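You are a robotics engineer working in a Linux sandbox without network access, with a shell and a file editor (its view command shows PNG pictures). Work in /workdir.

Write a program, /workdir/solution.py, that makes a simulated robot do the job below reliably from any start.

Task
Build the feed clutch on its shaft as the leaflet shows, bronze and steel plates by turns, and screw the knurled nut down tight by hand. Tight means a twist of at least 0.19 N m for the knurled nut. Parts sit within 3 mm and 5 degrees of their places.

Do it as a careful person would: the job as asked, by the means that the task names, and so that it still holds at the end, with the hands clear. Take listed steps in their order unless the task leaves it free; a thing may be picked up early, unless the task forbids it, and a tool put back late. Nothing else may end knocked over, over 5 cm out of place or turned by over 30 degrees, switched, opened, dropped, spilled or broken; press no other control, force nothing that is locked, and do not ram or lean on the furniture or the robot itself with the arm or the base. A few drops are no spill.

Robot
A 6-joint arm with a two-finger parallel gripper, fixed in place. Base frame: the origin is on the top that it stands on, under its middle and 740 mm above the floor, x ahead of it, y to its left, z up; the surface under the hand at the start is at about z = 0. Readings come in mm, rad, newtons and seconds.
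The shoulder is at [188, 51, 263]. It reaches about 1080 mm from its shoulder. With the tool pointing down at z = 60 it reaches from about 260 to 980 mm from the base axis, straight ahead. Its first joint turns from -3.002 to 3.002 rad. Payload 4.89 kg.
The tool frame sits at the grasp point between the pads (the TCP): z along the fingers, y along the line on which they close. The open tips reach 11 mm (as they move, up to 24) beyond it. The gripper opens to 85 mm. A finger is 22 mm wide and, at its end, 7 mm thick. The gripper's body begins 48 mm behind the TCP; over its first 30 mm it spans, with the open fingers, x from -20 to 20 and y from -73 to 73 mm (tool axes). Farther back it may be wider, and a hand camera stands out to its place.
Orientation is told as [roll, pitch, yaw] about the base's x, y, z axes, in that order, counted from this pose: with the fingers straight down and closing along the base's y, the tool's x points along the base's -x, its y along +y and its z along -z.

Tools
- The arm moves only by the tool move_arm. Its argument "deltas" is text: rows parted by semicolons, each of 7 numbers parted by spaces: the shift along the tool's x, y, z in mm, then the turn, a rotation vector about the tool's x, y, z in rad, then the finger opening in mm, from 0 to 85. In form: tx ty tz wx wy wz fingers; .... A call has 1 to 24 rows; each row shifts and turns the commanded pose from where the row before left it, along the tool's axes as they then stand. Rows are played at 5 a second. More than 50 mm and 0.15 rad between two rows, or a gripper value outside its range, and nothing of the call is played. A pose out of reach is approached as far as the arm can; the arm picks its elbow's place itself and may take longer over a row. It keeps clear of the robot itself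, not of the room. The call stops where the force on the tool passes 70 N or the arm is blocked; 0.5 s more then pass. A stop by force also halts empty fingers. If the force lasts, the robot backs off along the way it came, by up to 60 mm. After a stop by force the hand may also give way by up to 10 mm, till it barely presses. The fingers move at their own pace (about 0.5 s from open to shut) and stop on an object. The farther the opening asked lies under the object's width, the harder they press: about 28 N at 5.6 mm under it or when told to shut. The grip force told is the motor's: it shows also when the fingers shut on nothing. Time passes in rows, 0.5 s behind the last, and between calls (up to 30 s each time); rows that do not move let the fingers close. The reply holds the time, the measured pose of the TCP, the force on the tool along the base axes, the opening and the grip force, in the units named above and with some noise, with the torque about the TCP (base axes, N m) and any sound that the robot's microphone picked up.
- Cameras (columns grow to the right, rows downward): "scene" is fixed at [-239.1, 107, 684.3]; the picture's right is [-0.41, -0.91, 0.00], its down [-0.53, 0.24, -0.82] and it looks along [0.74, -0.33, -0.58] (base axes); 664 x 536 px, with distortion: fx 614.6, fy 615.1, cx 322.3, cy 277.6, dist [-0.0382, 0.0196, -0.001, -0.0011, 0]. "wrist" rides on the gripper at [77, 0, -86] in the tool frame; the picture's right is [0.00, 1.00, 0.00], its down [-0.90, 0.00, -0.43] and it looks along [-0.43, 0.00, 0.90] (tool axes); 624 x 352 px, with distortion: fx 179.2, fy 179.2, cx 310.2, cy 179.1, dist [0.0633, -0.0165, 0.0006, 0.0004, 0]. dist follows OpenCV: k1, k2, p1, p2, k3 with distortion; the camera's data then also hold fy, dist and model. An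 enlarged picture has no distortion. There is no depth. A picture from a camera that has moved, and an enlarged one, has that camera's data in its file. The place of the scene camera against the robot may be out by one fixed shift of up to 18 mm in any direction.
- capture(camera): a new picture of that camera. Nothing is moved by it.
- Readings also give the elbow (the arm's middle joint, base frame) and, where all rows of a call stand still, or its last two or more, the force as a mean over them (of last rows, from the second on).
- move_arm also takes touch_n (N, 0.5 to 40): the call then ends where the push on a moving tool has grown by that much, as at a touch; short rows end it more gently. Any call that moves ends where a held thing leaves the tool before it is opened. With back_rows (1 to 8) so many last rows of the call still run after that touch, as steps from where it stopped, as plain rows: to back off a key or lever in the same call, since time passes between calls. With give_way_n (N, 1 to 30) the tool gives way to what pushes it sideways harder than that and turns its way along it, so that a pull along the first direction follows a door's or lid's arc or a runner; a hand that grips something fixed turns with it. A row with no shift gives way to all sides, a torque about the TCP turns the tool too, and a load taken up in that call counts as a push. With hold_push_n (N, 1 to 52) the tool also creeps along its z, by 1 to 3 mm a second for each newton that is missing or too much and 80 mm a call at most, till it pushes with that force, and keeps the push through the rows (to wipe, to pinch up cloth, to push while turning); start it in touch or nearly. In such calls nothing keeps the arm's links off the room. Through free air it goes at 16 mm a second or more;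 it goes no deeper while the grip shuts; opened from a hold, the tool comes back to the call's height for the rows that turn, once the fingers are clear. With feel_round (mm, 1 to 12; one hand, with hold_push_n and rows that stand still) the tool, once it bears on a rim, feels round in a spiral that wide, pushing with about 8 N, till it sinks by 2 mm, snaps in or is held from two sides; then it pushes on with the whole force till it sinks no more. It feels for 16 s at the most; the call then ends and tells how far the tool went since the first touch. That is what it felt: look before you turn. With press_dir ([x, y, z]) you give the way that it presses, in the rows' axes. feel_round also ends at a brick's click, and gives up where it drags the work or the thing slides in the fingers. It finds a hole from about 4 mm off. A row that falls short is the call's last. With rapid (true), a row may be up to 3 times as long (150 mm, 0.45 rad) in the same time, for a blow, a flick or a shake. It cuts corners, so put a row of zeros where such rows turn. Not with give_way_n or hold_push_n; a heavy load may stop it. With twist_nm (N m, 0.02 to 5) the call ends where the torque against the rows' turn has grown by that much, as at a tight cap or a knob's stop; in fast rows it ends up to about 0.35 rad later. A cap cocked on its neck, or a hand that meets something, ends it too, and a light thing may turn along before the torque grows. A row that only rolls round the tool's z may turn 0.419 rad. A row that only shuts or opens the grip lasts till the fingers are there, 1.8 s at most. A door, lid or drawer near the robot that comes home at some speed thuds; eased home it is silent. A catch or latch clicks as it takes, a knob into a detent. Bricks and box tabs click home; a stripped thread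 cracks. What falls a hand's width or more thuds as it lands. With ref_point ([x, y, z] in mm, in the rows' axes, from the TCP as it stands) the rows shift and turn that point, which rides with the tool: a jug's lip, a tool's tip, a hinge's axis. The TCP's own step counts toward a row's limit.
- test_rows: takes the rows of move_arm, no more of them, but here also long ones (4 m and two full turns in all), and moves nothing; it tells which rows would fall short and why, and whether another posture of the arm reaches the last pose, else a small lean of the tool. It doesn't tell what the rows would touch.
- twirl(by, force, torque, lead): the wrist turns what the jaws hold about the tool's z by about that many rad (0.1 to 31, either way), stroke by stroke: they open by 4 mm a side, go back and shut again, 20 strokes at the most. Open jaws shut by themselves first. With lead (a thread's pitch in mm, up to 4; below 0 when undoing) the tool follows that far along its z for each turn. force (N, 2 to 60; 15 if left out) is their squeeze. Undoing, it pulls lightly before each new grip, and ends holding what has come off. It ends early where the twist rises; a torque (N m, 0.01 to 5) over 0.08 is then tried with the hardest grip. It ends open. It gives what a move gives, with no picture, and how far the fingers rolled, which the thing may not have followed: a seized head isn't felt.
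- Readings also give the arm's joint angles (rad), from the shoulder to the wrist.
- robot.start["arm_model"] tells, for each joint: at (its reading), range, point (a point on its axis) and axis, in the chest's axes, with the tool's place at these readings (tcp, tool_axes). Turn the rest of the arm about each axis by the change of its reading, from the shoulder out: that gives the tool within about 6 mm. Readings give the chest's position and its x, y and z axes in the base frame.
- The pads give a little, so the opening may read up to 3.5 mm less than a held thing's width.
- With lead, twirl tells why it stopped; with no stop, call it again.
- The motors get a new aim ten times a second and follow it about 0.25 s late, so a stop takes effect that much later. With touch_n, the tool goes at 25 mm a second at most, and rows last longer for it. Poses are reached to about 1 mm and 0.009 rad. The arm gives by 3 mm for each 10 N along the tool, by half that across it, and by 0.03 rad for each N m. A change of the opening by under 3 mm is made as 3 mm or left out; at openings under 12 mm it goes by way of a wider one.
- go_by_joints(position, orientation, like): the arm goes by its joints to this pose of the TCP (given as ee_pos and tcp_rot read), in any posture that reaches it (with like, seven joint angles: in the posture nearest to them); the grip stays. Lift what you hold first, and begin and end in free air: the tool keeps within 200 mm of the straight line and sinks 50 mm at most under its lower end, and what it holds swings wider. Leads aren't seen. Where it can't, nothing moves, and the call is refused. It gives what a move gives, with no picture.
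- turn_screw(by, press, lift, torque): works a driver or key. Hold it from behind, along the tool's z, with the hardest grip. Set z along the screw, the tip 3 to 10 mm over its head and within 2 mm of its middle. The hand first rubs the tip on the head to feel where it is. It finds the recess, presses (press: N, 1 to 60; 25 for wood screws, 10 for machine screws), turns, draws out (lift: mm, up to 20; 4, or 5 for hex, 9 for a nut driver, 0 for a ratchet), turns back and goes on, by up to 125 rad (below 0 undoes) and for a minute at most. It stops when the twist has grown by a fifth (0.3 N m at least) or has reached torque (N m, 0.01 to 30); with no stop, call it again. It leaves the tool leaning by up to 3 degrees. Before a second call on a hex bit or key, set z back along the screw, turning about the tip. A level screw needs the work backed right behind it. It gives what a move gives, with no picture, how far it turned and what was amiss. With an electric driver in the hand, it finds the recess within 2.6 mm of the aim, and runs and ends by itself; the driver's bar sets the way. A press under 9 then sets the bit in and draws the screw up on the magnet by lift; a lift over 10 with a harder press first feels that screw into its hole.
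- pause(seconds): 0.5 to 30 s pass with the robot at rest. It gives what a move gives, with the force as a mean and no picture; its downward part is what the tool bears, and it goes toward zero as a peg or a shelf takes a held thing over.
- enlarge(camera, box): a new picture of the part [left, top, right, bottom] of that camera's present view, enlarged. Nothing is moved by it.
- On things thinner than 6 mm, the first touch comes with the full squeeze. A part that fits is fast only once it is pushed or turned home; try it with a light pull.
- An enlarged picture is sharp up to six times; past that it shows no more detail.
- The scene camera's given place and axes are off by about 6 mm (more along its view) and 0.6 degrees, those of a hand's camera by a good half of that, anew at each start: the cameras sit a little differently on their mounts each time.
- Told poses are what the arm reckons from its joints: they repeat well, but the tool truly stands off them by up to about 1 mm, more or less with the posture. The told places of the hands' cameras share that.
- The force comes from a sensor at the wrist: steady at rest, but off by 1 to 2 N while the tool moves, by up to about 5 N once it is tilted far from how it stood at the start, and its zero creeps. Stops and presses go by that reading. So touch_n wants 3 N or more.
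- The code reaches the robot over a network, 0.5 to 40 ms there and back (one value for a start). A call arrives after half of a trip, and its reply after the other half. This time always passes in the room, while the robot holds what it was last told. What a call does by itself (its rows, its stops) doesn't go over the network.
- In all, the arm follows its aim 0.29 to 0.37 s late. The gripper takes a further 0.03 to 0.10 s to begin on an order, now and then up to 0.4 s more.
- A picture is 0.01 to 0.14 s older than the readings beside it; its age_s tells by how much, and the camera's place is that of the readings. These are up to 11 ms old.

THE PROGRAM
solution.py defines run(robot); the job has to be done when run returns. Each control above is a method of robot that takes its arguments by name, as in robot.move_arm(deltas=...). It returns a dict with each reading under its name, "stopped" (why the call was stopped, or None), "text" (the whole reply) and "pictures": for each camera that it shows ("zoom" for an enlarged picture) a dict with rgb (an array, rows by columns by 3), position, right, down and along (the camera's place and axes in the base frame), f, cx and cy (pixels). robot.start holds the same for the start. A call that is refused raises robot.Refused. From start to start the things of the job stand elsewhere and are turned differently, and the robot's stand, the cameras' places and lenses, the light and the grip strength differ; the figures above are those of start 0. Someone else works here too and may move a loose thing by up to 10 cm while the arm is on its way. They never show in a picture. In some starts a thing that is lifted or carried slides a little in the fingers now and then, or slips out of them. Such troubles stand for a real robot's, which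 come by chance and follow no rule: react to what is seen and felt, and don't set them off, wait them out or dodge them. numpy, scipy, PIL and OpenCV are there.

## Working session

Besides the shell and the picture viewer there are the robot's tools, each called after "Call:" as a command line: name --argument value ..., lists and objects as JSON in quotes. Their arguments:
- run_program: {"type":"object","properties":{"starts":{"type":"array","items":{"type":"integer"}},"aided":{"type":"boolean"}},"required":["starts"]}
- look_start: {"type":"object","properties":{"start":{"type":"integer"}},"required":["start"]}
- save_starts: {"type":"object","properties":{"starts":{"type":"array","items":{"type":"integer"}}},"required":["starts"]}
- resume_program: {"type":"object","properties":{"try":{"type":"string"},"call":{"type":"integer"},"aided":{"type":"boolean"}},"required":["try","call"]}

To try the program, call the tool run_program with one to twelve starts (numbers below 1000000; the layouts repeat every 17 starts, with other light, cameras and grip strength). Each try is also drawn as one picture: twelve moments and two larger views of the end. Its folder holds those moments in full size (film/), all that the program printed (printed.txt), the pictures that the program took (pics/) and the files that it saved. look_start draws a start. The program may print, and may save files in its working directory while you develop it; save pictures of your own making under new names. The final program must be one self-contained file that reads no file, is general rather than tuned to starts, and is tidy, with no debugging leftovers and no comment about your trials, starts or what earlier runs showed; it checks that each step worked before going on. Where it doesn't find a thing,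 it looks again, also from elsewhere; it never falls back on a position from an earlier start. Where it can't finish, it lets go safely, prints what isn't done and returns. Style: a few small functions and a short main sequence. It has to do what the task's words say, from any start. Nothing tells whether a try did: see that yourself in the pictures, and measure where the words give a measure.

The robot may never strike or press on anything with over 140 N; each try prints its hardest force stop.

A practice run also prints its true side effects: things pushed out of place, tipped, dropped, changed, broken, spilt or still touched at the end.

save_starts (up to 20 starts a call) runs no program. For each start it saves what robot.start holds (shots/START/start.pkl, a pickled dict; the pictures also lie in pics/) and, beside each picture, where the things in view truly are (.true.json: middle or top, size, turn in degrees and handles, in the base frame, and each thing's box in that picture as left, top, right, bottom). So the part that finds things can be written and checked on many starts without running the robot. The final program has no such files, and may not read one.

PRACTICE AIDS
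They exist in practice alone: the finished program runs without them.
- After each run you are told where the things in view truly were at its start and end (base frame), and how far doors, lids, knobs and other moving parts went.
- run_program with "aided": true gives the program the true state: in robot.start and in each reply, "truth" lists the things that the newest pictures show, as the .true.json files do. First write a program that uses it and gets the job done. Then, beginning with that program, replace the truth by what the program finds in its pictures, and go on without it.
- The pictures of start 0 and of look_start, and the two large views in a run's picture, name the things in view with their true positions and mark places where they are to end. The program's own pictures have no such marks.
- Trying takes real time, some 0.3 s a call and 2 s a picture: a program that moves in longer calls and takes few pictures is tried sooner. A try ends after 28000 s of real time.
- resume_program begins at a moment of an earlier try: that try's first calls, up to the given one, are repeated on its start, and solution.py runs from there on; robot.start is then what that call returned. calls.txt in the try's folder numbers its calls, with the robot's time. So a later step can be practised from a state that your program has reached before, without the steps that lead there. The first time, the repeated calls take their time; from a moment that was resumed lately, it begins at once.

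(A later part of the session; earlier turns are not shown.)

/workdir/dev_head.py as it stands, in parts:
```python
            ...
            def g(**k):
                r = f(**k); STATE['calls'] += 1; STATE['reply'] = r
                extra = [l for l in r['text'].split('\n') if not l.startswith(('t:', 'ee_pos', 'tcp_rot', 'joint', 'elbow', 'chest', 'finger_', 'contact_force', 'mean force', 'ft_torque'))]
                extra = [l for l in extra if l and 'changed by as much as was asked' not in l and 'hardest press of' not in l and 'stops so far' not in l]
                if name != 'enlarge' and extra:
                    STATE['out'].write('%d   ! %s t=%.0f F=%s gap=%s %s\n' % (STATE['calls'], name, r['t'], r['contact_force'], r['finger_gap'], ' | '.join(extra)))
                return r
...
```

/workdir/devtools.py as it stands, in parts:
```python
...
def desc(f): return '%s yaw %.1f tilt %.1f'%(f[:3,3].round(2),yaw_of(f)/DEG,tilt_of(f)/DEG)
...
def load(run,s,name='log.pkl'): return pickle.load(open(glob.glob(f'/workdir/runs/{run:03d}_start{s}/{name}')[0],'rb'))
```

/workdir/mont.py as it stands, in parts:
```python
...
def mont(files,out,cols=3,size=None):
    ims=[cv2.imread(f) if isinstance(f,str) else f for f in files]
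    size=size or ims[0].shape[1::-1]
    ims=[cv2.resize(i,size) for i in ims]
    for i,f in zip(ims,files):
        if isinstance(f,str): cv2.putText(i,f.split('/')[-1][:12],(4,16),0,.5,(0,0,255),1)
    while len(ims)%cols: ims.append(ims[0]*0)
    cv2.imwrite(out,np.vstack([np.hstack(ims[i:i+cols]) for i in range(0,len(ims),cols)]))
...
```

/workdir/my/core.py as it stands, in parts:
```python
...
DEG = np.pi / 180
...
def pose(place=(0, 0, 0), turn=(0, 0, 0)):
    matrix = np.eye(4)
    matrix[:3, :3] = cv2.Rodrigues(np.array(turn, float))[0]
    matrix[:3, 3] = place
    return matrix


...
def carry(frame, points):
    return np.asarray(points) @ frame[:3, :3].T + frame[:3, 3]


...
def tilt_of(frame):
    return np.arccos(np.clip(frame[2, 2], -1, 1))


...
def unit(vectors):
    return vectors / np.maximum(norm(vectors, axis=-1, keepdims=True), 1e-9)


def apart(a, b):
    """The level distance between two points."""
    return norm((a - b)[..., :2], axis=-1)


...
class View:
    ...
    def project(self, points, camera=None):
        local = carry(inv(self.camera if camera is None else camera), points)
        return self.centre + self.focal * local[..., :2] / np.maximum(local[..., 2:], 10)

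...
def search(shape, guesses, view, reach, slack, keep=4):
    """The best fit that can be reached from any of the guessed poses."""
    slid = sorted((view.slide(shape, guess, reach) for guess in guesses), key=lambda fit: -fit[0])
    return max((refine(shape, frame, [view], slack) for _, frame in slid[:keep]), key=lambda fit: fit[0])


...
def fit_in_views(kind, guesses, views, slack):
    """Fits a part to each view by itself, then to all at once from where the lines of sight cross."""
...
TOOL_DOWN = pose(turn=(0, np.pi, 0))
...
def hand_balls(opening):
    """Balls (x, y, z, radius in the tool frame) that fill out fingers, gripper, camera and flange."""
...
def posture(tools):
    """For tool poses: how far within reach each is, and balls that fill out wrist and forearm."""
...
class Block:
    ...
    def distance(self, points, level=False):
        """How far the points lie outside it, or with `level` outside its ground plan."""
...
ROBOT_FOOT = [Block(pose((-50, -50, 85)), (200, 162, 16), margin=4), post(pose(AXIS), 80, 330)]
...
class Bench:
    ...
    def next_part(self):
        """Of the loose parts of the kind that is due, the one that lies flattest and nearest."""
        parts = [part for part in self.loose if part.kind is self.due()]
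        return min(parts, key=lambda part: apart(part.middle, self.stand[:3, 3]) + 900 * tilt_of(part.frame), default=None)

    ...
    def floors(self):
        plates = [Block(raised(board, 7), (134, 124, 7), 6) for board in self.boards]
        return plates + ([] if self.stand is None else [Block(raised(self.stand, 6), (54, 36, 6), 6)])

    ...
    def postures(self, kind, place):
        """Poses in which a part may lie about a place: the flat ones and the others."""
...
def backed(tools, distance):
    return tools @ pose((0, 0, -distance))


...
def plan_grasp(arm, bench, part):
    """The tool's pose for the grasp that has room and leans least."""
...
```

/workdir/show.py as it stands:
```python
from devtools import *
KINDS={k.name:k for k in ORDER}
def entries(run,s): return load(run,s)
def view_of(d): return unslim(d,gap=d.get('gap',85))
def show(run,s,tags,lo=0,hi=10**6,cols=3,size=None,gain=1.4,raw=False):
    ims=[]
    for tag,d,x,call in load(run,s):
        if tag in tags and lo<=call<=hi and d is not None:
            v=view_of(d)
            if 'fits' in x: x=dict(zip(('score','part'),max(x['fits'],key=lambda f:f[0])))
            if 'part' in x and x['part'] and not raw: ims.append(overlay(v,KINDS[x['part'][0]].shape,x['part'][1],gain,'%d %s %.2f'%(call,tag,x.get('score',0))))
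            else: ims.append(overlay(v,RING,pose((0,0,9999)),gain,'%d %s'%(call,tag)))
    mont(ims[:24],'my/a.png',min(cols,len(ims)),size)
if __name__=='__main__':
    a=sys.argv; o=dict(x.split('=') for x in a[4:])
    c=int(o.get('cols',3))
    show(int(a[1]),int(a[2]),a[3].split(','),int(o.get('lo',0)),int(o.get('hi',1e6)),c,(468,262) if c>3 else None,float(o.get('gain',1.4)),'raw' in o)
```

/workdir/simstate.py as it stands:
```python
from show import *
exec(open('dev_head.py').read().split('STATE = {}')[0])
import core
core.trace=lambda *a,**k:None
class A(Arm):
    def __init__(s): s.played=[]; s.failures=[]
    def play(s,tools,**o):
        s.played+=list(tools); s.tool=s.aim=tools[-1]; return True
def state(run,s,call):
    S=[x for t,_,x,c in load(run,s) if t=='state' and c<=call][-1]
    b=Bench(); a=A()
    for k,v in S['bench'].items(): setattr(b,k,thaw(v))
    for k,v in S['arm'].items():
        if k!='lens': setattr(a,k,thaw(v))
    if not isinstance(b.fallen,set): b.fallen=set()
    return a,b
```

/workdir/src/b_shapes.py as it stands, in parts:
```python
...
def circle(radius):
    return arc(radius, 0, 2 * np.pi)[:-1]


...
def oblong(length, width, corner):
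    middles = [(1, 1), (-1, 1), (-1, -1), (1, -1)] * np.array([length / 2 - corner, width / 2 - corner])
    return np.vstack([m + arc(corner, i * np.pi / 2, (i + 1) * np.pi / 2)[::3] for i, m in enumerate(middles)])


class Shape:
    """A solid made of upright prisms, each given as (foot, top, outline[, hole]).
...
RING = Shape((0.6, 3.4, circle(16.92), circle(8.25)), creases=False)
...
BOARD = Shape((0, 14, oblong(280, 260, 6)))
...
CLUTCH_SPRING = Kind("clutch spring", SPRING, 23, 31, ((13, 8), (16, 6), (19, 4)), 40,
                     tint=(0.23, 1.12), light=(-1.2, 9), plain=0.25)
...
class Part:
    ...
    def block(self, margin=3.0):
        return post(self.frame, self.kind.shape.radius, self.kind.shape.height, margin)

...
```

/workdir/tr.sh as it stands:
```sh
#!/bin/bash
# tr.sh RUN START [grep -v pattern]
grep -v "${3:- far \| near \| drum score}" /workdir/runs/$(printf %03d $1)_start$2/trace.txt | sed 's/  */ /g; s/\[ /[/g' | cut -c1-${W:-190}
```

```bash
cd /workdir; ./tr.sh 33 27 zzz | tail -32; ./tr.sh 33 21 zzz | grep -n "" | sed -n '/pressure plate/,$p' | cut -d: -f2- | tail -48
```

```text
90 pressed turn=10 short=57.32
91 pressed turn=-14 short=56.22
92 pressed turn=7 short=56.02
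96 seated score=0.67 part=thrust ring [570.2 -324.8 109.8] yaw 173.6 tilt 23.7 off=[0.01 -0.02 75.82]
99 gripped gap=33.70 off=[-0.45 0.75 -0.71] lean=0.00
102 held score=0.90 part=thrust ring [570.8 -324.9 144.8] yaw -179.3 tilt 4.0 expected=[570.1 -324.8 145.5]
107 lowered short=0.17 at=[-0.05 0.77 68.18]
111 seated score=0.71 part=thrust ring [570.3 -324.7 35.1] yaw -179.9 tilt 0.1 off=[0.05 0.06 1.12]
113 far score=0.62 part=clutch drum [711.9 -380.9 14. ] yaw 38.9 tilt 0.0
115 near score=0.53 part=clutch drum [711.5 -381.3 14. ] yaw 39.1 tilt 0.0
118 gripped gap=61.60 off=[0.35 0.06 0.65] lean=0.00
121 held score=0.58 part=clutch drum [569.8 -325. 145.3] yaw 0.1 tilt 0.2 expected=[569.7 -325.2 145.1]
124 lowered short=0.16 at=[-0.42 -0.01 43.66]
128 seated score=0.51 part=clutch drum [570.1 -324.9 37.9] yaw -179.2 tilt 0.2 off=[-0.1 -0.08 -0.11]
130 far score=0.58 part=splined hub [995.8 -341.7 0. ] yaw 97.7 tilt 0.0
132 near score=0.09 part=splined hub [1000.3 -362.4 0. ] yaw 9.3 tilt 0.0
132 setback why=the splined hub has moved
137 survey missing=[]
139 far score=0.35 part=splined hub [30.8 -423.5 43.3] yaw -70.1 tilt 171.9
141 near score=0.16 part=splined hub [35.9 -417.7 43.2] yaw 124.1 tilt 172.6
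141 setback why=the splined hub has moved
146 survey missing=[]
148 far score=0.25 part=splined hub [41.3 -421.9 42.6] yaw -1.7 tilt 176.9
148 setback why=the splined hub is no longer where it was seen
163 survey missing=[]
163 setback why=there is no room to take hold of the splined hub
180 survey missing=[]
180 setback why=there is no room to take hold of the splined hub
195 survey missing=[]
195 setback why=there is no room to take hold of the splined hub
219 survey missing=[]
cpu 119
334 far score=0.63 part=clutch spring [121.1 -228.3 0. ] yaw 3.3 tilt 0.0
336 near score=0.61 part=clutch spring [121.6 -228.6 0. ] yaw 3.3 tilt 0.0
339 setback why=the fingers met something on the way to the clutch spring
376 survey missing=['clutch spring']
376 setback why=the clutch spring is nowhere to be seen
379 seated score=0.12 part=clutch spring [520.4 -276. 93.4] yaw 0.2 tilt 0.1 off=[-0. 0. -0.34]
381 seated score=0.14 part=clutch spring [520.5 -276. 95.4] yaw 0.3 tilt 0.2 off=[0.05 0.02 1.66]
383 seated score=0.15 part=clutch spring [520.4 -276. 93.7] yaw -0.1 tilt 0.1 off=[-0.05 -0.01 0.04]
425 survey missing=[]
428 far score=0.48 part=clutch spring [116.1 -225.9 7.5] yaw 140.9 tilt 36.3
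430 near score=0.40 part=clutch spring [121. -228.2 0. ] yaw 4.3 tilt 0.0
434 setback why=the fingers met something on the way to the clutch spring
439 survey missing=[]
442 far score=0.40 part=clutch spring [121.4 -229.3 0. ] yaw 1.5 tilt 0.0
445 near score=0.38 part=clutch spring [121.4 -227.9 0. ] yaw 8.6 tilt 0.0
448 gripped gap=31.20 off=[0.4 0.16 0.06] lean=56.00
449 ! move_arm t=622 F=[-2.7, -3.4, -3.5] gap=31.2 out of reach, approached as far as the arm can: row 1 (row 1: the arm would meet the robot's body; short by 13.0 mm and 0.0 rad)
450 ! move_arm t=623 F=[-2.9, -2.8, -3.4] gap=31.2 out of reach, approached as far as the arm can: row 1 (row 1: the arm would meet the robot's body; short by 35.0 mm and 0.017 rad)
450 setback why=the arm did not get to its next pose (out of reach)
452 put part=clutch spring [675.9 -291.4 14.4] yaw 44.7 tilt 0.3 stop=stopped in row 12: the force on the tool
457 far score=0.74 part=clutch spring [675.1 -292.4 14. ] yaw 2.4 tilt 0.0
459 near score=0.68 part=clutch spring [674.8 -292.2 14. ] yaw -7.0 tilt 0.0
462 gripped gap=31.20 off=[0.15 0.13 -0.09] lean=0.00
465 held score=0.67 part=clutch spring [520.7 -278.4 144.9] yaw -14.4 tilt 0.9 expected=[519.6 -276.9 146. ]
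470 lowered short=-0.08 at=[-0.33 -0.39 94.13]
474 seated score=0.69 part=clutch spring [519.5 -275.9 93.7] yaw 1.5 tilt 2.6 off=[-0.95 0.13 0.01]
476 far score=0.74 part=spring collar [343.6 -355.2 24. ] yaw -4.4 tilt 0.0
478 near score=0.73 part=spring collar [343.4 -355. 24. ] yaw -0.8 tilt 0.0
481 gripped gap=32.80 off=[-0.14 -0.24 0.03] lean=0.00
484 held score=0.73 part=spring collar [519.8 -275.2 146. ] yaw 12.9 tilt 0.4 expected=[520.3 -275. 145.7]
486 lowered short=0.56 at=[0.25 -0.28 117.76]
490 seated score=0.83 part=spring collar [520.5 -276.1 117.9] yaw -0.2 tilt 0.7 off=[0.05 -0.11 1.21]
492 far score=0.85 part=knurled nut [238.4 -476.3 0. ] yaw -0.9 tilt 0.0
494 near score=0.79 part=knurled nut [238.3 -475.9 0. ] yaw -1.7 tilt 0.0
497 gripped gap=34.80 off=[0.54 0. -0.3 ] lean=0.00
500 held score=0.75 part=knurled nut [520.6 -276. 145.4] yaw 44.4 tilt 0.3 expected=[520.3 -276.2 146. ]
504 started at=[-0.78 0.44 132.36] stop=
505 pulled at=[-0.78 0.44 132.46] caught=True F=[-0.6, -0.4, 0.2]
509 seated score=0.73 part=knurled nut [520. -276.1 131.7] yaw -0.8 tilt 0.9 off=[-0.45 -0.11 9.98]
510 seated score=0.74 part=knurled nut [520. -276.1 131.8] yaw -0.9 tilt 0.9 off=[-0.41 -0.09 10.07]
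517 ! twirl t=788 F=[-0.2, -0.5, 0.6] gap=54.0 fingers rolled: 16.005 | strokes: 7
518 ! twirl t=852 F=[-0.2, -0.3, 0.4] gap=54.4 fingers rolled: 16.005 | strokes: 6
519 ! twirl t=898 F=[0.1, -0.5, 0.5] gap=52.8 fingers rolled: 5.009 | strokes: 5 | stopped: the twist at the wrist rose to the torque asked for
521 twist twist=0.26
522 twist twist=0.39
526 seated score=0.77 part=knurled nut [520.5 -275.9 121.7] yaw -0.2 tilt 0.4 off=[0. 0.07 -0.03]
526 tight twist=0.39 foot=121.67
cpu 96
```

```bash
cd /workdir && python3 show.py 33 27 far,near,fit lo=100 hi=220 cols=4 gain=1.4
```

```text
(no output)
```

View /workdir/my/a.png

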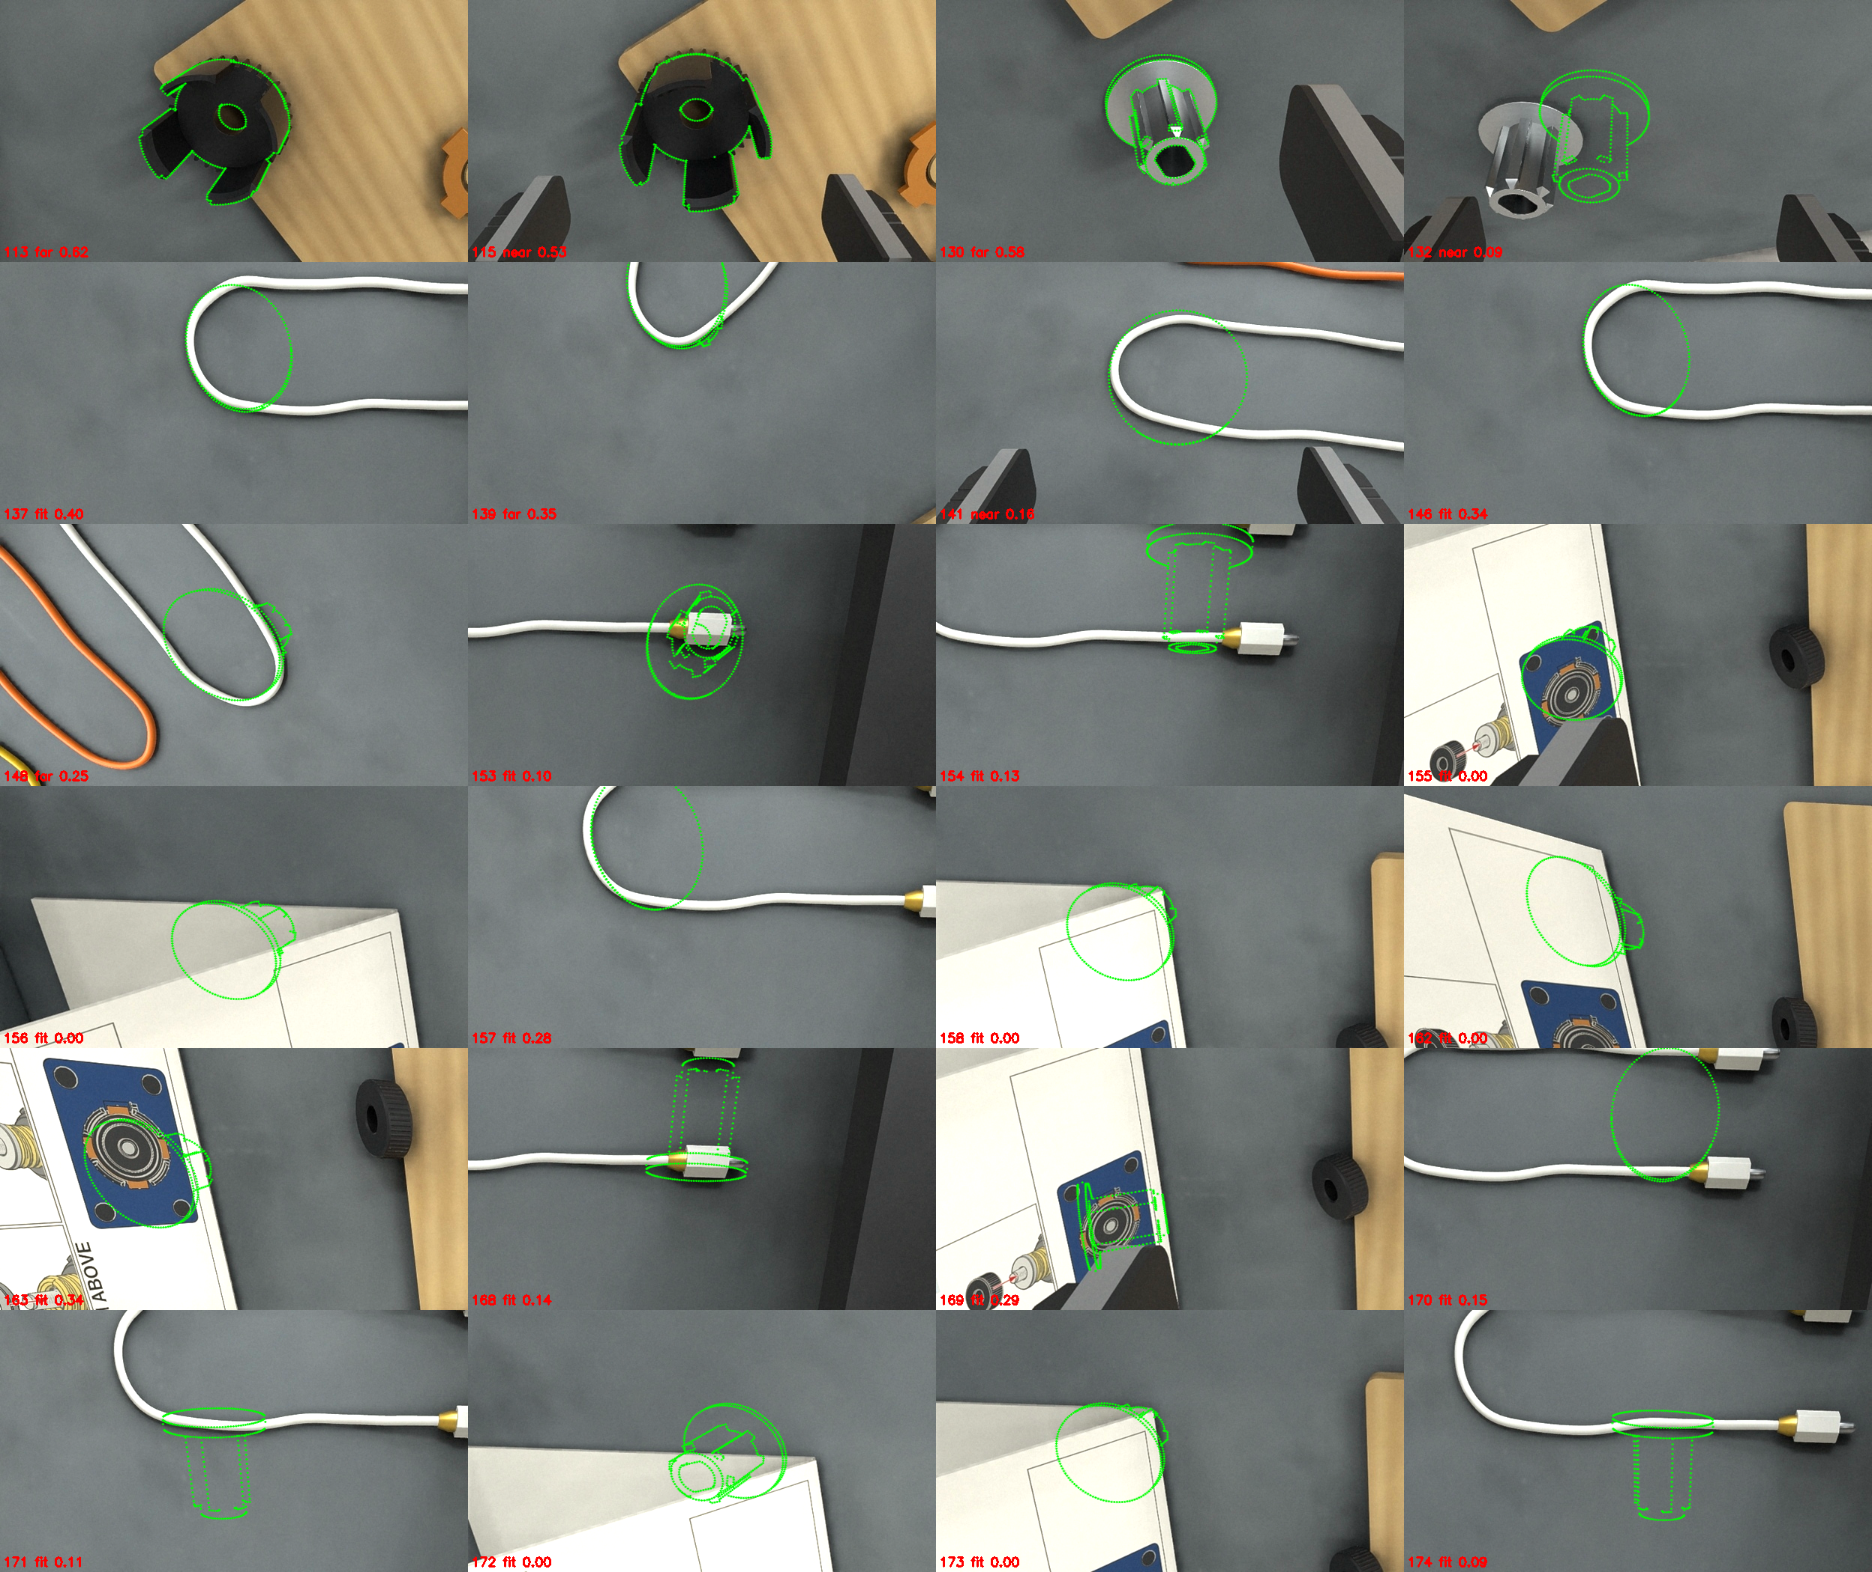

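```bash
cd /workdir && cat > t39.py <<'E'
from simstate import *
import glob
rows=[]
for p in sorted(glob.glob('runs/0[23]*_start*/log.pkl')):
    run,s=int(p.split('/')[1][:3]),int(p.split('/')[1].split('start')[1])
    if run<28: continue
    try: L=load(run,s)
    except Exception: continue
    near=[(c,x['part'],x['score']) for t,d,x,c in L if t=='near' and x['score']>0.28]
    for t,d,x,c in L:
        if t=='fit' and x['fits']:
            sc,pt=max(x['fits'],key=lambda f:f[0])
            if sc<0.26: continue
            m=Part(KINDS[pt[0]],pt[1]).middle
            ok=any(k==pt[0] and apart(Part(KINDS[k],f).middle,m)<20 for _,(k,f),_ in near)
            rows.append((run,s,c,pt[0],sc,tilt_of(pt[1])/DEG,ok,m))
for k in KINDS:
    for tilted in (0,1):
        r=[x for x in rows if x[3]==k and (x[5]>8)==tilted]
        t=[x[4] for x in r if x[6]]
        print(k,tilted,'true',len(t),np.percentile(t,[0,5,25,50]) if t else '', 'unconfirmed<.5',[(x[0],x[1],x[2],round(float(x[4]),2)) for x in r if not x[6] and x[4]<0.5][:14])
E
python3 t39.py; ./tr.sh 33 21 zzz | sed -n '/^32[0-9]/,/^334/p'; python3 show.py 33 21 far,near lo=315 hi=446 cols=4 gain=1.6
```

```text
thrust ring 0 true 36 [0.63 0.66 0.68 0.71] unconfirmed<.5 []
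thrust ring 1 true 0  unconfirmed<.5 []
clutch drum 0 true 36 [0.36 0.42 0.51 0.56] unconfirmed<.5 [(28, 6, 56, 0.43), (28, 6, 113, 0.42), (28, 6, 152, 0.43), (28, 6, 187, 0.43), (28, 6, 222, 0.43), (28, 6, 256, 0.44)]
clutch drum 1 true 14 [0.26 0.27 0.31 0.37] unconfirmed<.5 []
splined hub 0 true 27 [0.52 0.54 0.57 0.59] unconfirmed<.5 []
splined hub 1 true 8 [0.46 0.48 0.51 0.51] unconfirmed<.5 [(28, 6, 101, 0.34), (28, 6, 140, 0.41), (28, 6, 175, 0.35), (28, 6, 210, 0.4), (28, 6, 243, 0.46), (28, 8, 160, 0.34), (28, 8, 227, 0.46), (28, 8, 257, 0.33), (29, 9, 61, 0.47), (31, 16, 222, 0.43), (32, 11, 116, 0.42), (32, 11, 128, 0.37), (32, 11, 178, 0.27), (32, 16, 141, 0.42)]
bronze plate 0 true 144 [0.61 0.66 0.7  0.73] unconfirmed<.5 [(31, 16, 199, 0.45), (32, 16, 410, 0.41)]
bronze plate 1 true 0  unconfirmed<.5 []
steel plate 0 true 119 [0.62 0.65 0.7  0.79] unconfirmed<.5 []
steel plate 1 true 0  unconfirmed<.5 []
pressure plate 0 true 30 [0.62 0.62 0.63 0.65] unconfirmed<.5 []
pressure plate 1 true 1 [0.69 0.69 0.69 0.69] unconfirmed<.5 [(31, 16, 185, 0.43)]
clutch spring 0 true 27 [0.4  0.46 0.53 0.64] unconfirmed<.5 [(29, 4, 37, 0.47)]
clutch spring 1 true 13 [0.49 0.49 0.57 0.71] unconfirmed<.5 []
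spring collar 0 true 22 [0.59 0.6  0.67 0.71] unconfirmed<.5 []
spring collar 1 true 0  unconfirmed<.5 [(28, 4, 433, 0.3)]
knurled nut 0 true 24 [0.68 0.74 0.78 0.8 ] unconfirmed<.5 []
knurled nut 1 true 7 [0.62 0.65 0.74 0.76] unconfirmed<.5 [(32, 16, 613, 0.28)]
320 seated score=0.55 part=pressure plate [520.4 -276.1 79.6] yaw 0.3 tilt 0.4 off=[-0.08 -0.09 -1.06]
322 far score=0.63 part=clutch spring [121.1 -228.4 0. ] yaw 4.1 tilt 0.0
324 near score=0.63 part=clutch spring [121.4 -228.4 0. ] yaw 4.5 tilt 0.0
327 setback why=the fingers met something on the way to the clutch spring
332 survey missing=[]
334 far score=0.63 part=clutch spring [121.1 -228.3 0. ] yaw 3.3 tilt 0.0
```

View /workdir/my/a.png

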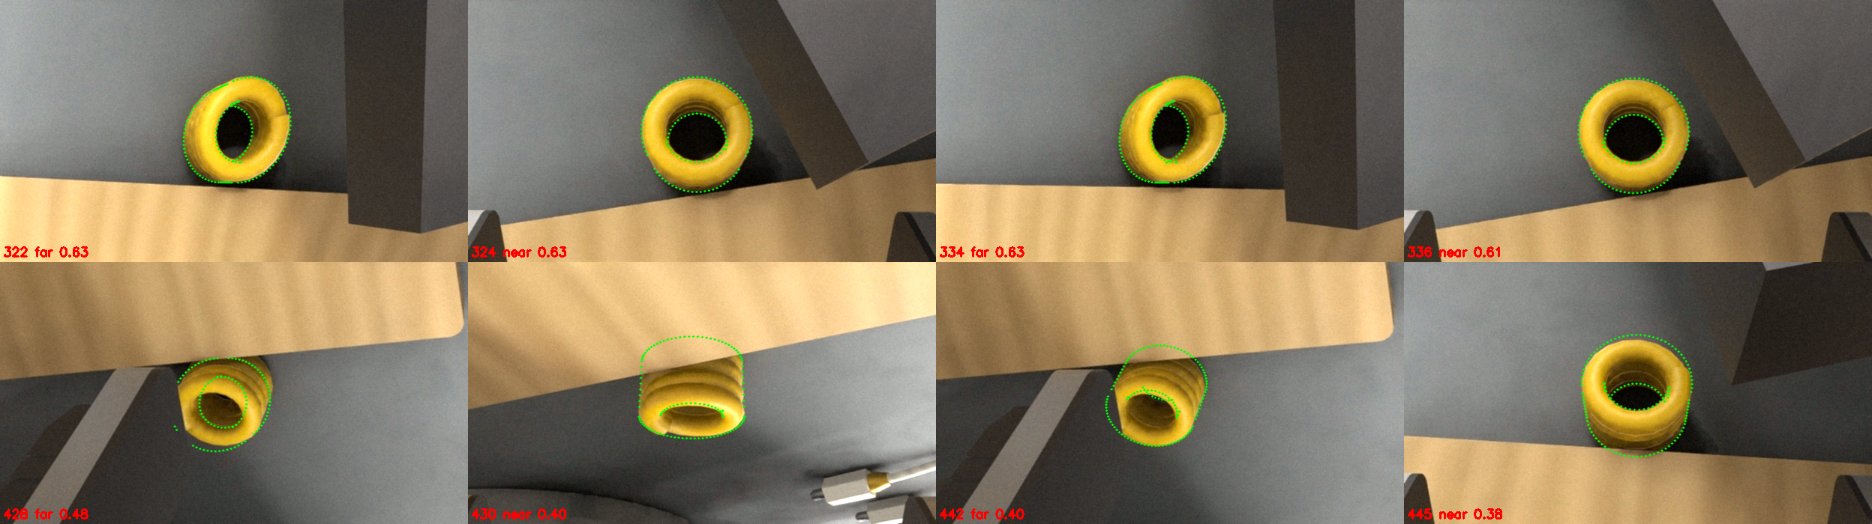

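```bash
cd /workdir && cat > t36.py <<'E'
from simstate import *
def rep(a,b,g):
    print(' goal',g[:3,3].round(1),'z',g[:3,2].round(2),'x',g[:3,0].round(2),'lean',round(tilt_of(g@TOOL_DOWN)/DEG))
    balls=hand_balls(43); c=carry(g,balls[:,:3])
    for name,bl in zip(('slab','post'),ROBOT_FOOT):
        d=bl.distance(c)-balls[:,3]; i=d.argmin(); print('  ',name,d[i].round(1),balls[i],c[i].round())
    for bl in b.floors():
        d=bl.distance(c)-balls[:,3]; i=d.argmin()
        if d[i]<20: print('   floor',d[i].round(1),balls[i],c[i].round())
    print('  spare',posture(g[None])[0], posture(g[None])[1][0,:8,:3].round().tolist())
for run,s,calls in ((33,21,(321,333,426,440)),):
  for c in calls:
    a,b=state(run,s,c); part=b.next_part(); part.frame=pose((121.4,-228.4,0)); print(c); rep(a,b,plan_grasp(a,b,part))
for t,d,x,c in load(33,21):
    if t=='near' and 320<c<450: print(c, d['tool'][:3,3].round(), d['tool'][:3,2].round(2), d['tool'][:3,0].round(2))
for t,d,x,c in load(30,4):
    if t=='near' and x['part'][0]=='clutch spring': print(c, d['tool'][:3,3].round(), d['tool'][:3,2].round(2), d['tool'][:3,0].round(2), x['part'][1][:3,3])
E
python3 t36.py; sed -n '324,328p;336,340p' runs/033_start21/calls.txt; ./tr.sh 30 4 zzz | grep -B1 -A3 "near.*spring"
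```

```text
321
 goal [ 135.3 -232.1   25.7] z [-0.8   0.21 -0.56] x [-0.54  0.14  0.83] lean 56
   slab 8.7 [  7.    29.5  -28.07  12.  ] [ 162. -209.   47.]
   post 128.8 [ 8.   25.   18.43  3.5 ] [ 123. -203.   22.]
   floor 1.2 [ -5.5  -27.5   -0.07   6.  ] [ 131. -260.   21.]
  spare [40.11] [[315.0, -250.0, 195.0], [300.0, -217.0, 229.0], [293.0, -200.0, 246.0], [254.0, -236.0, 229.0], [217.0, -252.0, 229.0], [177.0, -270.0, 229.0], [153.0, -280.0, 229.0], [174.0, -263.0, 275.0]]
333
 goal [ 135.3 -232.1   25.7] z [-0.8   0.21 -0.56] x [-0.54  0.14  0.83] lean 56
   slab 8.7 [  7.    29.5  -28.07  12.  ] [ 162. -209.   47.]
   post 128.8 [ 8.   25.   18.43  3.5 ] [ 123. -203.   22.]
   floor 1.2 [ -5.5  -27.5   -0.07   6.  ] [ 131. -260.   21.]
  spare [40.11] [[315.0, -250.0, 195.0], [300.0, -217.0, 229.0], [293.0, -200.0, 246.0], [254.0, -236.0, 229.0], [217.0, -252.0, 229.0], [177.0, -270.0, 229.0], [153.0, -280.0, 229.0], [174.0, -263.0, 275.0]]
426
 goal [ 135.3 -232.1   25.7] z [-0.8   0.21 -0.56] x [-0.54  0.14  0.83] lean 56
   slab 8.7 [  7.    29.5  -28.07  12.  ] [ 162. -209.   47.]
   post 128.8 [ 8.   25.   18.43  3.5 ] [ 123. -203.   22.]
   floor 1.2 [ -5.5  -27.5   -0.07   6.  ] [ 131. -260.   21.]
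  spare [40.11] [[315.0, -250.0, 195.0], [300.0, -217.0, 229.0], [293.0, -200.0, 246.0], [254.0, -236.0, 229.0], [217.0, -252.0, 229.0], [177.0, -270.0, 229.0], [153.0, -280.0, 229.0], [174.0, -263.0, 275.0]]
440
 goal [ 135.3 -232.1   25.7] z [-0.8   0.21 -0.56] x [-0.54  0.14  0.83] lean 56
   slab 8.7 [  7.    29.5  -28.07  12.  ] [ 162. -209.   47.]
   post 128.8 [ 8.   25.   18.43  3.5 ] [ 123. -203.   22.]
   floor 1.2 [ -5.5  -27.5   -0.07   6.  ] [ 131. -260.   21.]
  spare [40.11] [[315.0, -250.0, 195.0], [300.0, -217.0, 229.0], [293.0, -200.0, 246.0], [254.0, -236.0, 229.0], [217.0, -252.0, 229.0], [177.0, -270.0, 229.0], [153.0, -280.0, 229.0], [174.0, -263.0, 275.0]]
324 [ 156. -245.   59.] [-0.58  0.28 -0.77] [-0.69  0.34  0.64]
336 [ 156. -246.   59.] [-0.58  0.29 -0.76] [-0.68  0.35  0.64]
430 [ 154. -257.   74.] [-0.46  0.37 -0.81] [ 0.63 -0.51 -0.59]
445 [ 172. -241.   51.] [-0.81  0.19 -0.56] [-0.54  0.13  0.83]
314 [ 166. -240.   58.] [-0.72  0.18 -0.67] [-0.65  0.17  0.74] [ 122.59 -227.83    0.  ]
326 [ 156. -246.   59.] [-0.58  0.29 -0.76] [-0.68  0.35  0.65] [ 122.27 -228.22    0.  ]
338 [ 677. -288.   88.] [-0. -0. -1.] [-0.84  0.54  0.  ] [ 676.12 -287.46   14.  ]
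324 454.3 s enlarge
325 457.0 s move_arm
326 458.5 s move_arm
327 459.4 s move_arm
328 463.2 s move_arm
336 470.3 s enlarge
337 473.2 s move_arm
338 474.7 s move_arm
339 475.6 s move_arm
340 479.4 s move_arm
312 far score=0.62 part=clutch spring [121.7 -228.4 0. ] yaw 0.8 tilt 0.0
314 near score=0.54 part=clutch spring [122.6 -227.8 0. ] yaw 7.3 tilt 0.0
317 setback why=the fingers met something on the way to the clutch spring
322 survey missing=[]
324 far score=0.65 part=clutch spring [121.7 -228.3 0. ] yaw 2.8 tilt 0.0
326 near score=0.64 part=clutch spring [122.3 -228.2 0. ] yaw 2.4 tilt 0.0
329 gripped gap=31.10 off=[-0.59 0.44 0.16] lean=48.00
330 ! move_arm t=443 F=[-0.2, -0.7, -2.2] gap=31.1 out of reach, approached as far as the arm can: row 1 (row 1: the arm would meet the robot's body; short by 16.0 mm and 0.0 rad)
332 put part=clutch spring [676.8 -287.5 14. ] yaw 15.1 tilt 0.1 stop=stopped in row 12: the force on the tool
336 far score=0.80 part=clutch spring [676.4 -287.6 14. ] yaw -2.6 tilt 0.0
338 near score=0.73 part=clutch spring [676.1 -287.5 14. ] yaw -2.5 tilt 0.0
341 gripped gap=31.10 off=[0.18 -0.04 -0.19] lean=0.00
344 held score=0.62 part=clutch spring [521.6 -276.4 143.9] yaw -15.7 tilt 2.3 expected=[520.8 -276. 145.1]
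349 lowered short=0.86 at=[-0.28 0.05 95.06]
--
355 far score=0.77 part=spring collar [347.4 -355.3 24. ] yaw -2.7 tilt 0.0
357 near score=0.76 part=spring collar [346.9 -355.9 24. ] yaw -5.4 tilt 0.0
360 gripped gap=33.20 off=[-0.58 -0.11 -0.27] lean=0.00
363 held score=0.73 part=spring collar [521.8 -276.3 146. ] yaw 13.3 tilt 0.9 expected=[522.6 -275.9 145.5]
365 lowered short=0.59 at=[-0.01 -0.55 117.79]
```

```bash
cd /workdir && cat > t36.py <<'E'
from simstate import *
a,b=state(33,21,321); print([desc(x) for x in b.boards])
ims=[]
for run,s,cs in ((33,21,(324,430,445)),(30,4,(314,326))):
  for t,d,x,c in load(run,s):
    if t=='near' and c in cs:
        g=backed(d['tool'],-45); balls=hand_balls(43)
        out=[]
        for back in (30,20,10,0):
            cc=carry(backed(g,back),balls[:,:3]); r=[]
            for bl in [ROBOT_FOOT[0],*b.floors(),*[p.block(0) for p in b.loose if p.kind is not CLUTCH_SPRING],*b.pegs]:
                dd=bl.distance(cc)-balls[:,3]; i=dd.argmin()
                if dd[i]<14: r.append((bl.frame[:3,3].round().tolist(),float(dd[i].round(1)),balls[i].round().tolist()))
            print(run,c,back,r)
        v=view_of(d)
        slab=Shape((0,32,oblong(400,324,1))) if 0 else None
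        im=np.clip(v.rgb[:,:,::-1]*1.8,0,255).astype(np.uint8).copy()
        for z in (69,101):
            pts=np.array([[-250,-212,z],[150,-212,z],[150,112,z]],float)
            P=np.vstack([np.linspace(pts[0],pts[1],400),np.linspace(pts[1],pts[2],400)])
            P=P[carry(inv(v.camera),P)[:,2]>15]
            for u in v.project(P):
                if abs(u).max()<3000: cv2.circle(im,tuple(int(k) for k in u),1,(0,255,0),-1)
        for bd in b.boards:
            P=carry(bd,BOARD.rims); P=P[carry(inv(v.camera),P)[:,2]>15]
            for u in v.project(P):
                if abs(u).max()<3000: cv2.circle(im,tuple(int(k) for k in u),2,(0,0,255),-1)
        ims.append(im)
mont(ims,'my/a.png',3,None)
E
python3 t36.py
```

```text
['[ 780.04 -269.05    0.03] yaw 3.3 tilt 0.0', '[ 284.89 -237.77    0.02] yaw 163.0 tilt 0.0']
33 324 30 [([-50.0, -50.0, 85.0], 6.3, [6.0, 28.0, -10.0, 6.0]), ([285.0, -238.0, 7.0], 10.5, [-8.0, -25.0, 18.0, 4.0])]
33 324 20 [([-50.0, -50.0, 85.0], 1.0, [7.0, 30.0, -28.0, 12.0]), ([285.0, -238.0, 7.0], 2.8, [-8.0, 25.0, 18.0, 4.0])]
33 324 10 [([-50.0, -50.0, 85.0], -0.8, [7.0, 30.0, -28.0, 12.0]), ([285.0, -238.0, 7.0], 0.8, [-6.0, 28.0, 10.0, 6.0])]
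33 324 0 [([-50.0, -50.0, 85.0], 3.2, [7.0, 30.0, -28.0, 12.0]), ([285.0, -238.0, 7.0], 0.8, [-6.0, 28.0, -0.0, 6.0])]
33 430 30 [([-50.0, -50.0, 85.0], 7.6, [-6.0, -28.0, 10.0, 6.0])]
33 430 20 [([-50.0, -50.0, 85.0], 7.6, [-6.0, -28.0, -0.0, 6.0])]
33 430 10 [([-50.0, -50.0, 85.0], 5.9, [-7.0, -30.0, -28.0, 12.0]), ([285.0, -238.0, 7.0], 8.9, [8.0, -25.0, 18.0, 4.0])]
33 430 0 [([-50.0, -50.0, 85.0], 0.7, [-7.0, -30.0, -28.0, 12.0]), ([285.0, -238.0, 7.0], 0.8, [8.0, -25.0, 18.0, 4.0])]
33 445 30 [([285.0, -238.0, 7.0], 8.2, [-8.0, 25.0, 18.0, 4.0])]
33 445 20 [([-50.0, -50.0, 85.0], 13.7, [7.0, 30.0, -28.0, 12.0]), ([285.0, -238.0, 7.0], 2.6, [-8.0, 25.0, 18.0, 4.0])]
33 445 10 [([-50.0, -50.0, 85.0], 9.4, [7.0, 30.0, -28.0, 12.0]), ([285.0, -238.0, 7.0], 1.5, [-6.0, -28.0, 10.0, 6.0])]
33 445 0 [([-50.0, -50.0, 85.0], 8.5, [7.0, 30.0, -28.0, 12.0]), ([285.0, -238.0, 7.0], 1.5, [-6.0, -28.0, -0.0, 6.0])]
30 314 30 [([-50.0, -50.0, 85.0], 9.1, [6.0, 28.0, -10.0, 6.0]), ([285.0, -238.0, 7.0], 11.8, [-8.0, 25.0, 18.0, 4.0])]
30 314 20 [([-50.0, -50.0, 85.0], 5.6, [7.0, 30.0, -28.0, 12.0]), ([285.0, -238.0, 7.0], 5.2, [-8.0, 25.0, 18.0, 4.0])]
30 314 10 [([-50.0, -50.0, 85.0], 1.6, [7.0, 30.0, -28.0, 12.0]), ([285.0, -238.0, 7.0], 2.6, [-8.0, -25.0, 18.0, 4.0])]
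30 314 0 [([-50.0, -50.0, 85.0], 2.7, [7.0, 30.0, -28.0, 12.0]), ([285.0, -238.0, 7.0], 2.9, [-6.0, -28.0, 10.0, 6.0])]
30 326 30 [([-50.0, -50.0, 85.0], 6.7, [6.0, 28.0, -10.0, 6.0]), ([285.0, -238.0, 7.0], 11.1, [-8.0, 25.0, 18.0, 4.0])]
30 326 20 [([-50.0, -50.0, 85.0], 1.8, [7.0, 30.0, -28.0, 12.0]), ([285.0, -238.0, 7.0], 3.5, [-8.0, 25.0, 18.0, 4.0])]
30 326 10 [([-50.0, -50.0, 85.0], -0.7, [7.0, 30.0, -28.0, 12.0]), ([285.0, -238.0, 7.0], 1.1, [-8.0, 25.0, 18.0, 4.0])]
30 326 0 [([-50.0, -50.0, 85.0], 2.7, [7.0, 30.0, -28.0, 12.0]), ([285.0, -238.0, 7.0], 1.0, [-6.0, 28.0, 10.0, 6.0])]
```

View /workdir/my/a.png

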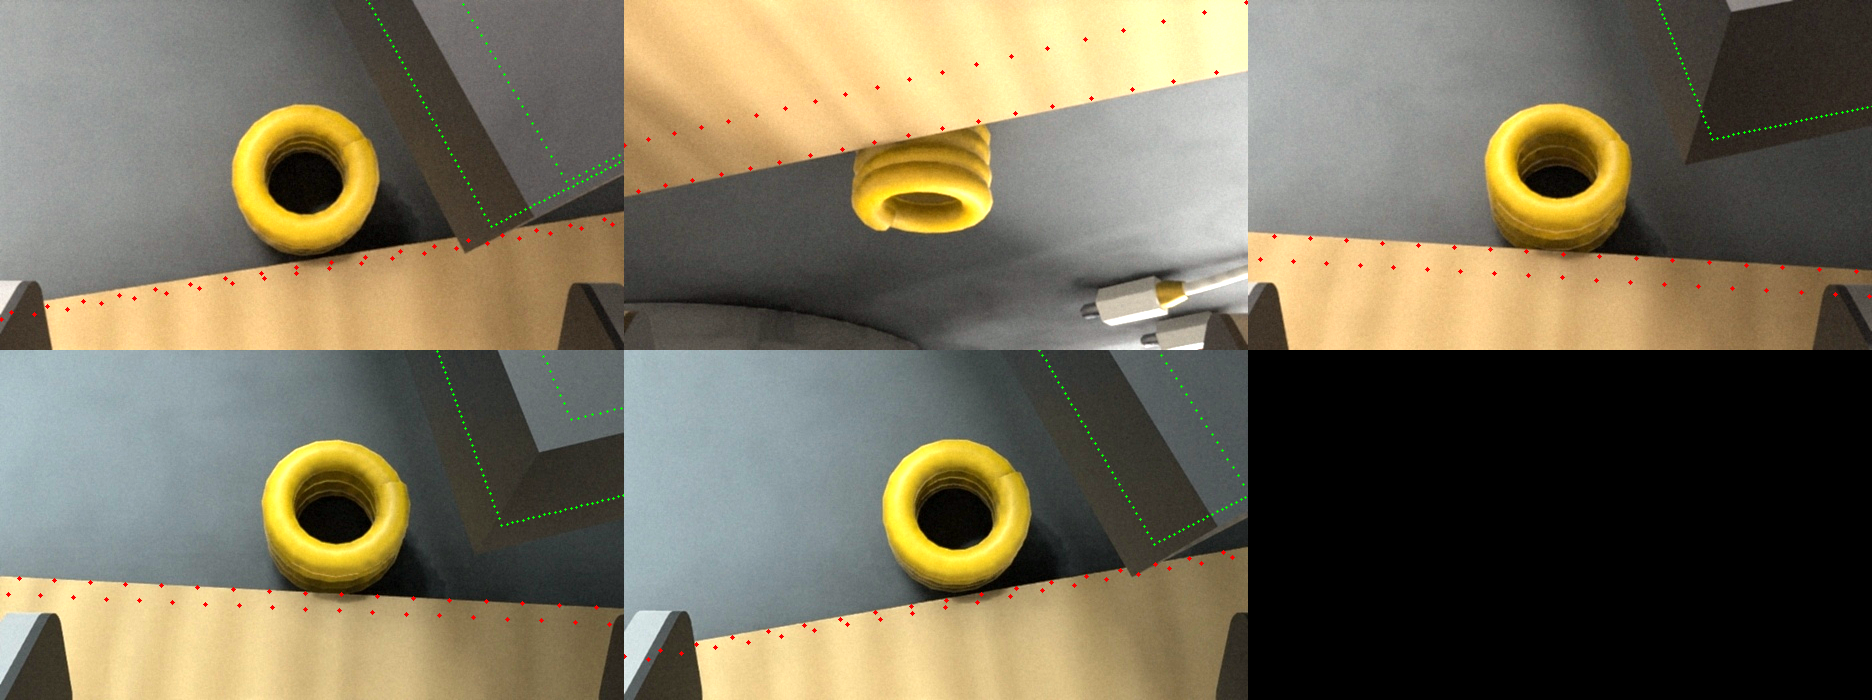

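```bash
cd /workdir && cat > t36.py <<'E'
from simstate import *
obs={(33,21,324):((466,252),(535,217)),(33,21,445):((440,163),(483,12)),(30,4,314):((477,203),(540,102)),(30,4,326):((508,226),(593,176))}
V={}
for (run,s,c) in obs:
    V[run,s,c]=[view_of(d) for t,d,x,cc in load(run,s) if t=='near' and cc==c][0]
print(next(iter(V.values())).size)
for i in (0,1):
    f=lambda p: np.concatenate([V[k].project(p)-np.array(o[i])*V[k].size[0]/624 for k,o in obs.items()])
    r=least_squares(f,[150,-212,70]); print(r.x,r.fun)
for s in range(17):
    st=pickle.load(open(f'shots/{s}/start.pkl','rb')); print(s,[ (k,v) for k,v in st.items() if 'chest' in k and 'ax' not in k], st['arm_model']['joints'][0]['point'] if 'joints' in st['arm_model'] else list(st['arm_model'])[:3])
E
python3 t36.py
```

```text
[624 350]
[ 152.1  -216.32   66.77] [ 3.21  2.37 -1.46  2.09 -2.2  -2.17  0.47 -2.77]
[ 152.19 -216.53  100.59] [ 3.    3.23  1.3   1.92 -3.4  -2.55 -0.74 -2.71]
0 [('chest position', [-0.0, -0.0, 263.1])] ['at', 'range', 'point']
1 [('chest position', [0.2, -0.1, 262.9])] ['at', 'range', 'point']
2 [('chest position', [-0.1, 0.1, 263.0])] ['at', 'range', 'point']
3 [('chest position', [-0.1, 0.0, 263.0])] ['at', 'range', 'point']
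4 [('chest position', [-0.1, 0.0, 263.1])] ['at', 'range', 'point']
5 [('chest position', [0.0, -0.0, 262.9])] ['at', 'range', 'point']
6 [('chest position', [-0.0, 0.2, 263.0])] ['at', 'range', 'point']
7 [('chest position', [0.1, 0.2, 263.1])] ['at', 'range', 'point']
8 [('chest position', [0.2, 0.1, 262.9])] ['at', 'range', 'point']
9 [('chest position', [0.1, 0.0, 263.0])] ['at', 'range', 'point']
10 [('chest position', [0.1, -0.1, 262.9])] ['at', 'range', 'point']
11 [('chest position', [0.1, 0.2, 262.8])] ['at', 'range', 'point']
12 [('chest position', [0.1, -0.0, 263.0])] ['at', 'range', 'point']
13 [('chest position', [-0.1, 0.0, 263.1])] ['at', 'range', 'point']
14 [('chest position', [-0.3, 0.1, 263.1])] ['at', 'range', 'point']
15 [('chest position', [-0.1, -0.2, 263.0])] ['at', 'range', 'point']
16 [('chest position', [0.2, -0.1, 263.1])] ['at', 'range', 'point']
```

```bash
cd /workdir && grep -h "Setback" runs/0{26,27,28,29,30,33}_*/printed.txt | sed 's/(.*//' | sed -E 's/(thrust ring|clutch drum|splined hub|bronze plate|steel plate|pressure plate|clutch spring|spring collar|knurled nut)/X/' | sort | uniq -c | sort -rn; grep -l "met something" runs/0{26,27,28,29,30,33}_*/printed.txt; ./tr.sh 33 27 zzz | sed -n '/^8[0-9]/p;/^7[0-9]/p'
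```

```text
     18 Setback: the X is nowhere to be seen.
     16 Setback: the X has moved.
     16 Setback while getting clear: there is no free way to the next pose.
     15 Setback: there is no free way to the next pose.
     14 Setback: the X slipped out of the fingers.
     12 Setback: there is no room to take hold of the X.
     10 Setback: the X is no longer where it was seen.
      4 Setback: the fingers met something on the way to the X.
      3 Setback: the fingers did not close on the X.
      3 Setback: the X did not come up.
      2 Setback while getting clear: the X slipped out of the fingers.
      1 Setback: the arm did not get to its next pose 
      1 Setback: the X is not to be made out in the fingers.
runs/030_start4/printed.txt
runs/033_start21/printed.txt
72 survey missing=[]
74 far score=0.83 part=thrust ring [894.4 -329.7 24. ] yaw 0.3 tilt 0.0
76 near score=0.81 part=thrust ring [898.1 -332. 14. ] yaw 1.1 tilt 0.0
81 gripped gap=33.10 off=[0.16 0.01 -0.17] lean=0.00
84 held score=0.57 part=thrust ring [571.8 -325.4 146.7] yaw -13.8 tilt 7.7 expected=[570.4 -324. 145.8]
86 lowered short=57.92 at=[0.83 -0.53 123.92]
87 pressed turn=0 short=57.82
88 pressed turn=3 short=57.72
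89 pressed turn=-6 short=57.32
```

```bash
cd /workdir && cat > t36.py <<'E'
from simstate import *
import glob
rows=[]
for p in sorted(glob.glob('runs/03[03]_start*/log.pkl')):
    run,s=int(p.split('/')[1][:3]),int(p.split('/')[1].split('start')[1])
    L=[e for e in load(run,s) if e[0] in('far','near')]
    for f,n in zip(L,L[1:]):
        if f[0]=='far' and n[0]=='near' and n[2]['score']>0.28:
            k=KINDS[n[2]['part'][0]]; m=Part(k,n[2]['part'][1]).middle
            ang=np.arccos(unit(f[1]['camera'][:3,3]-m)@unit(n[1]['camera'][:3,3]-m))/DEG
            rows.append((round(ang,1),run,s,n[3],k.name,f[2]['part'][1][2,3].round(1),n[2]['part'][1][2,3].round(1)))
rows.sort()
for r in rows[:22]: print(*r)
print(np.percentile([r[0] for r in rows],[5,25,50,75]))
a,b=state(33,27,73)
V={t:view_of(d) for t,d,x,c in load(33,27) if c in(74,76) and d}
part=b.next_part(); flat,_=b.postures(part.kind,part.middle)
print(desc(fit_in_views(part.kind,flat,[V['near'],V['far']],(9,9,9,1e-4,1e-4,0.3))[1]))
for z in (14,24):
    print(z,[desc(search(RING,[pose((895,-330,z))],v,10,(9,9,0.01,1e-4,1e-4,0.3))[1]) for v in V.values()])
print([desc(search(RING,[pose((895,-330,z))],v,10,(9,9,9,1e-4,1e-4,0.3))[1]) for v in V.values() for z in (14,24)])
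E
python3 t36.py
```

```text
4.8 33 30 249 steel plate 24.0 24.0
5.0 33 25 105 splined hub 8.3 8.3
6.6 33 27 76 thrust ring 24.0 14.0
7.8 33 22 69 thrust ring 24.0 24.0
7.9 33 23 110 splined hub 8.8 8.8
8.7 33 20 106 splined hub 0.0 0.0
8.9 30 12 265 steel plate 24.0 24.0
10.3 33 23 74 thrust ring 24.0 24.0
11.0 30 15 194 steel plate 24.0 14.0
11.2 33 30 261 steel plate 24.0 14.0
11.3 33 17 312 clutch spring 0.0 0.0
11.4 33 20 294 steel plate 24.0 24.0
11.4 33 30 176 steel plate 24.0 24.0
11.5 30 15 144 steel plate 24.0 24.0
11.6 30 15 352 spring collar 24.0 24.0
11.6 33 20 72 thrust ring 24.0 24.0
11.7 30 7 219 steel plate 24.0 24.0
11.7 33 18 209 steel plate 24.0 24.0
11.9 30 7 305 steel plate 24.0 24.0
11.9 30 14 257 steel plate 24.0 24.0
11.9 30 15 236 steel plate 24.0 24.0
11.9 33 22 176 steel plate 24.0 24.0
[11.62 16.48 18.1  18.82]
[ 896.25 -330.87   18.66] yaw 0.5 tilt 0.0
14 ['[ 897.45 -333.06   14.  ] yaw -1.0 tilt 0.0', '[ 898.53 -332.48   14.  ] yaw -1.3 tilt 0.0']
24 ['[ 894.75 -330.12   24.  ] yaw 0.5 tilt 0.0', '[ 893.89 -329.41   24.  ] yaw -0.7 tilt 0.0']
['[ 896.68 -332.21   16.26] yaw -0.2 tilt 0.0', '[ 896.62 -332.12   16.49] yaw 0.1 tilt 0.0', '[ 897.98 -331.92   15.34] yaw 0.3 tilt 0.0', '[ 896.19 -330.8    18.83] yaw -0.2 tilt 0.0']
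```

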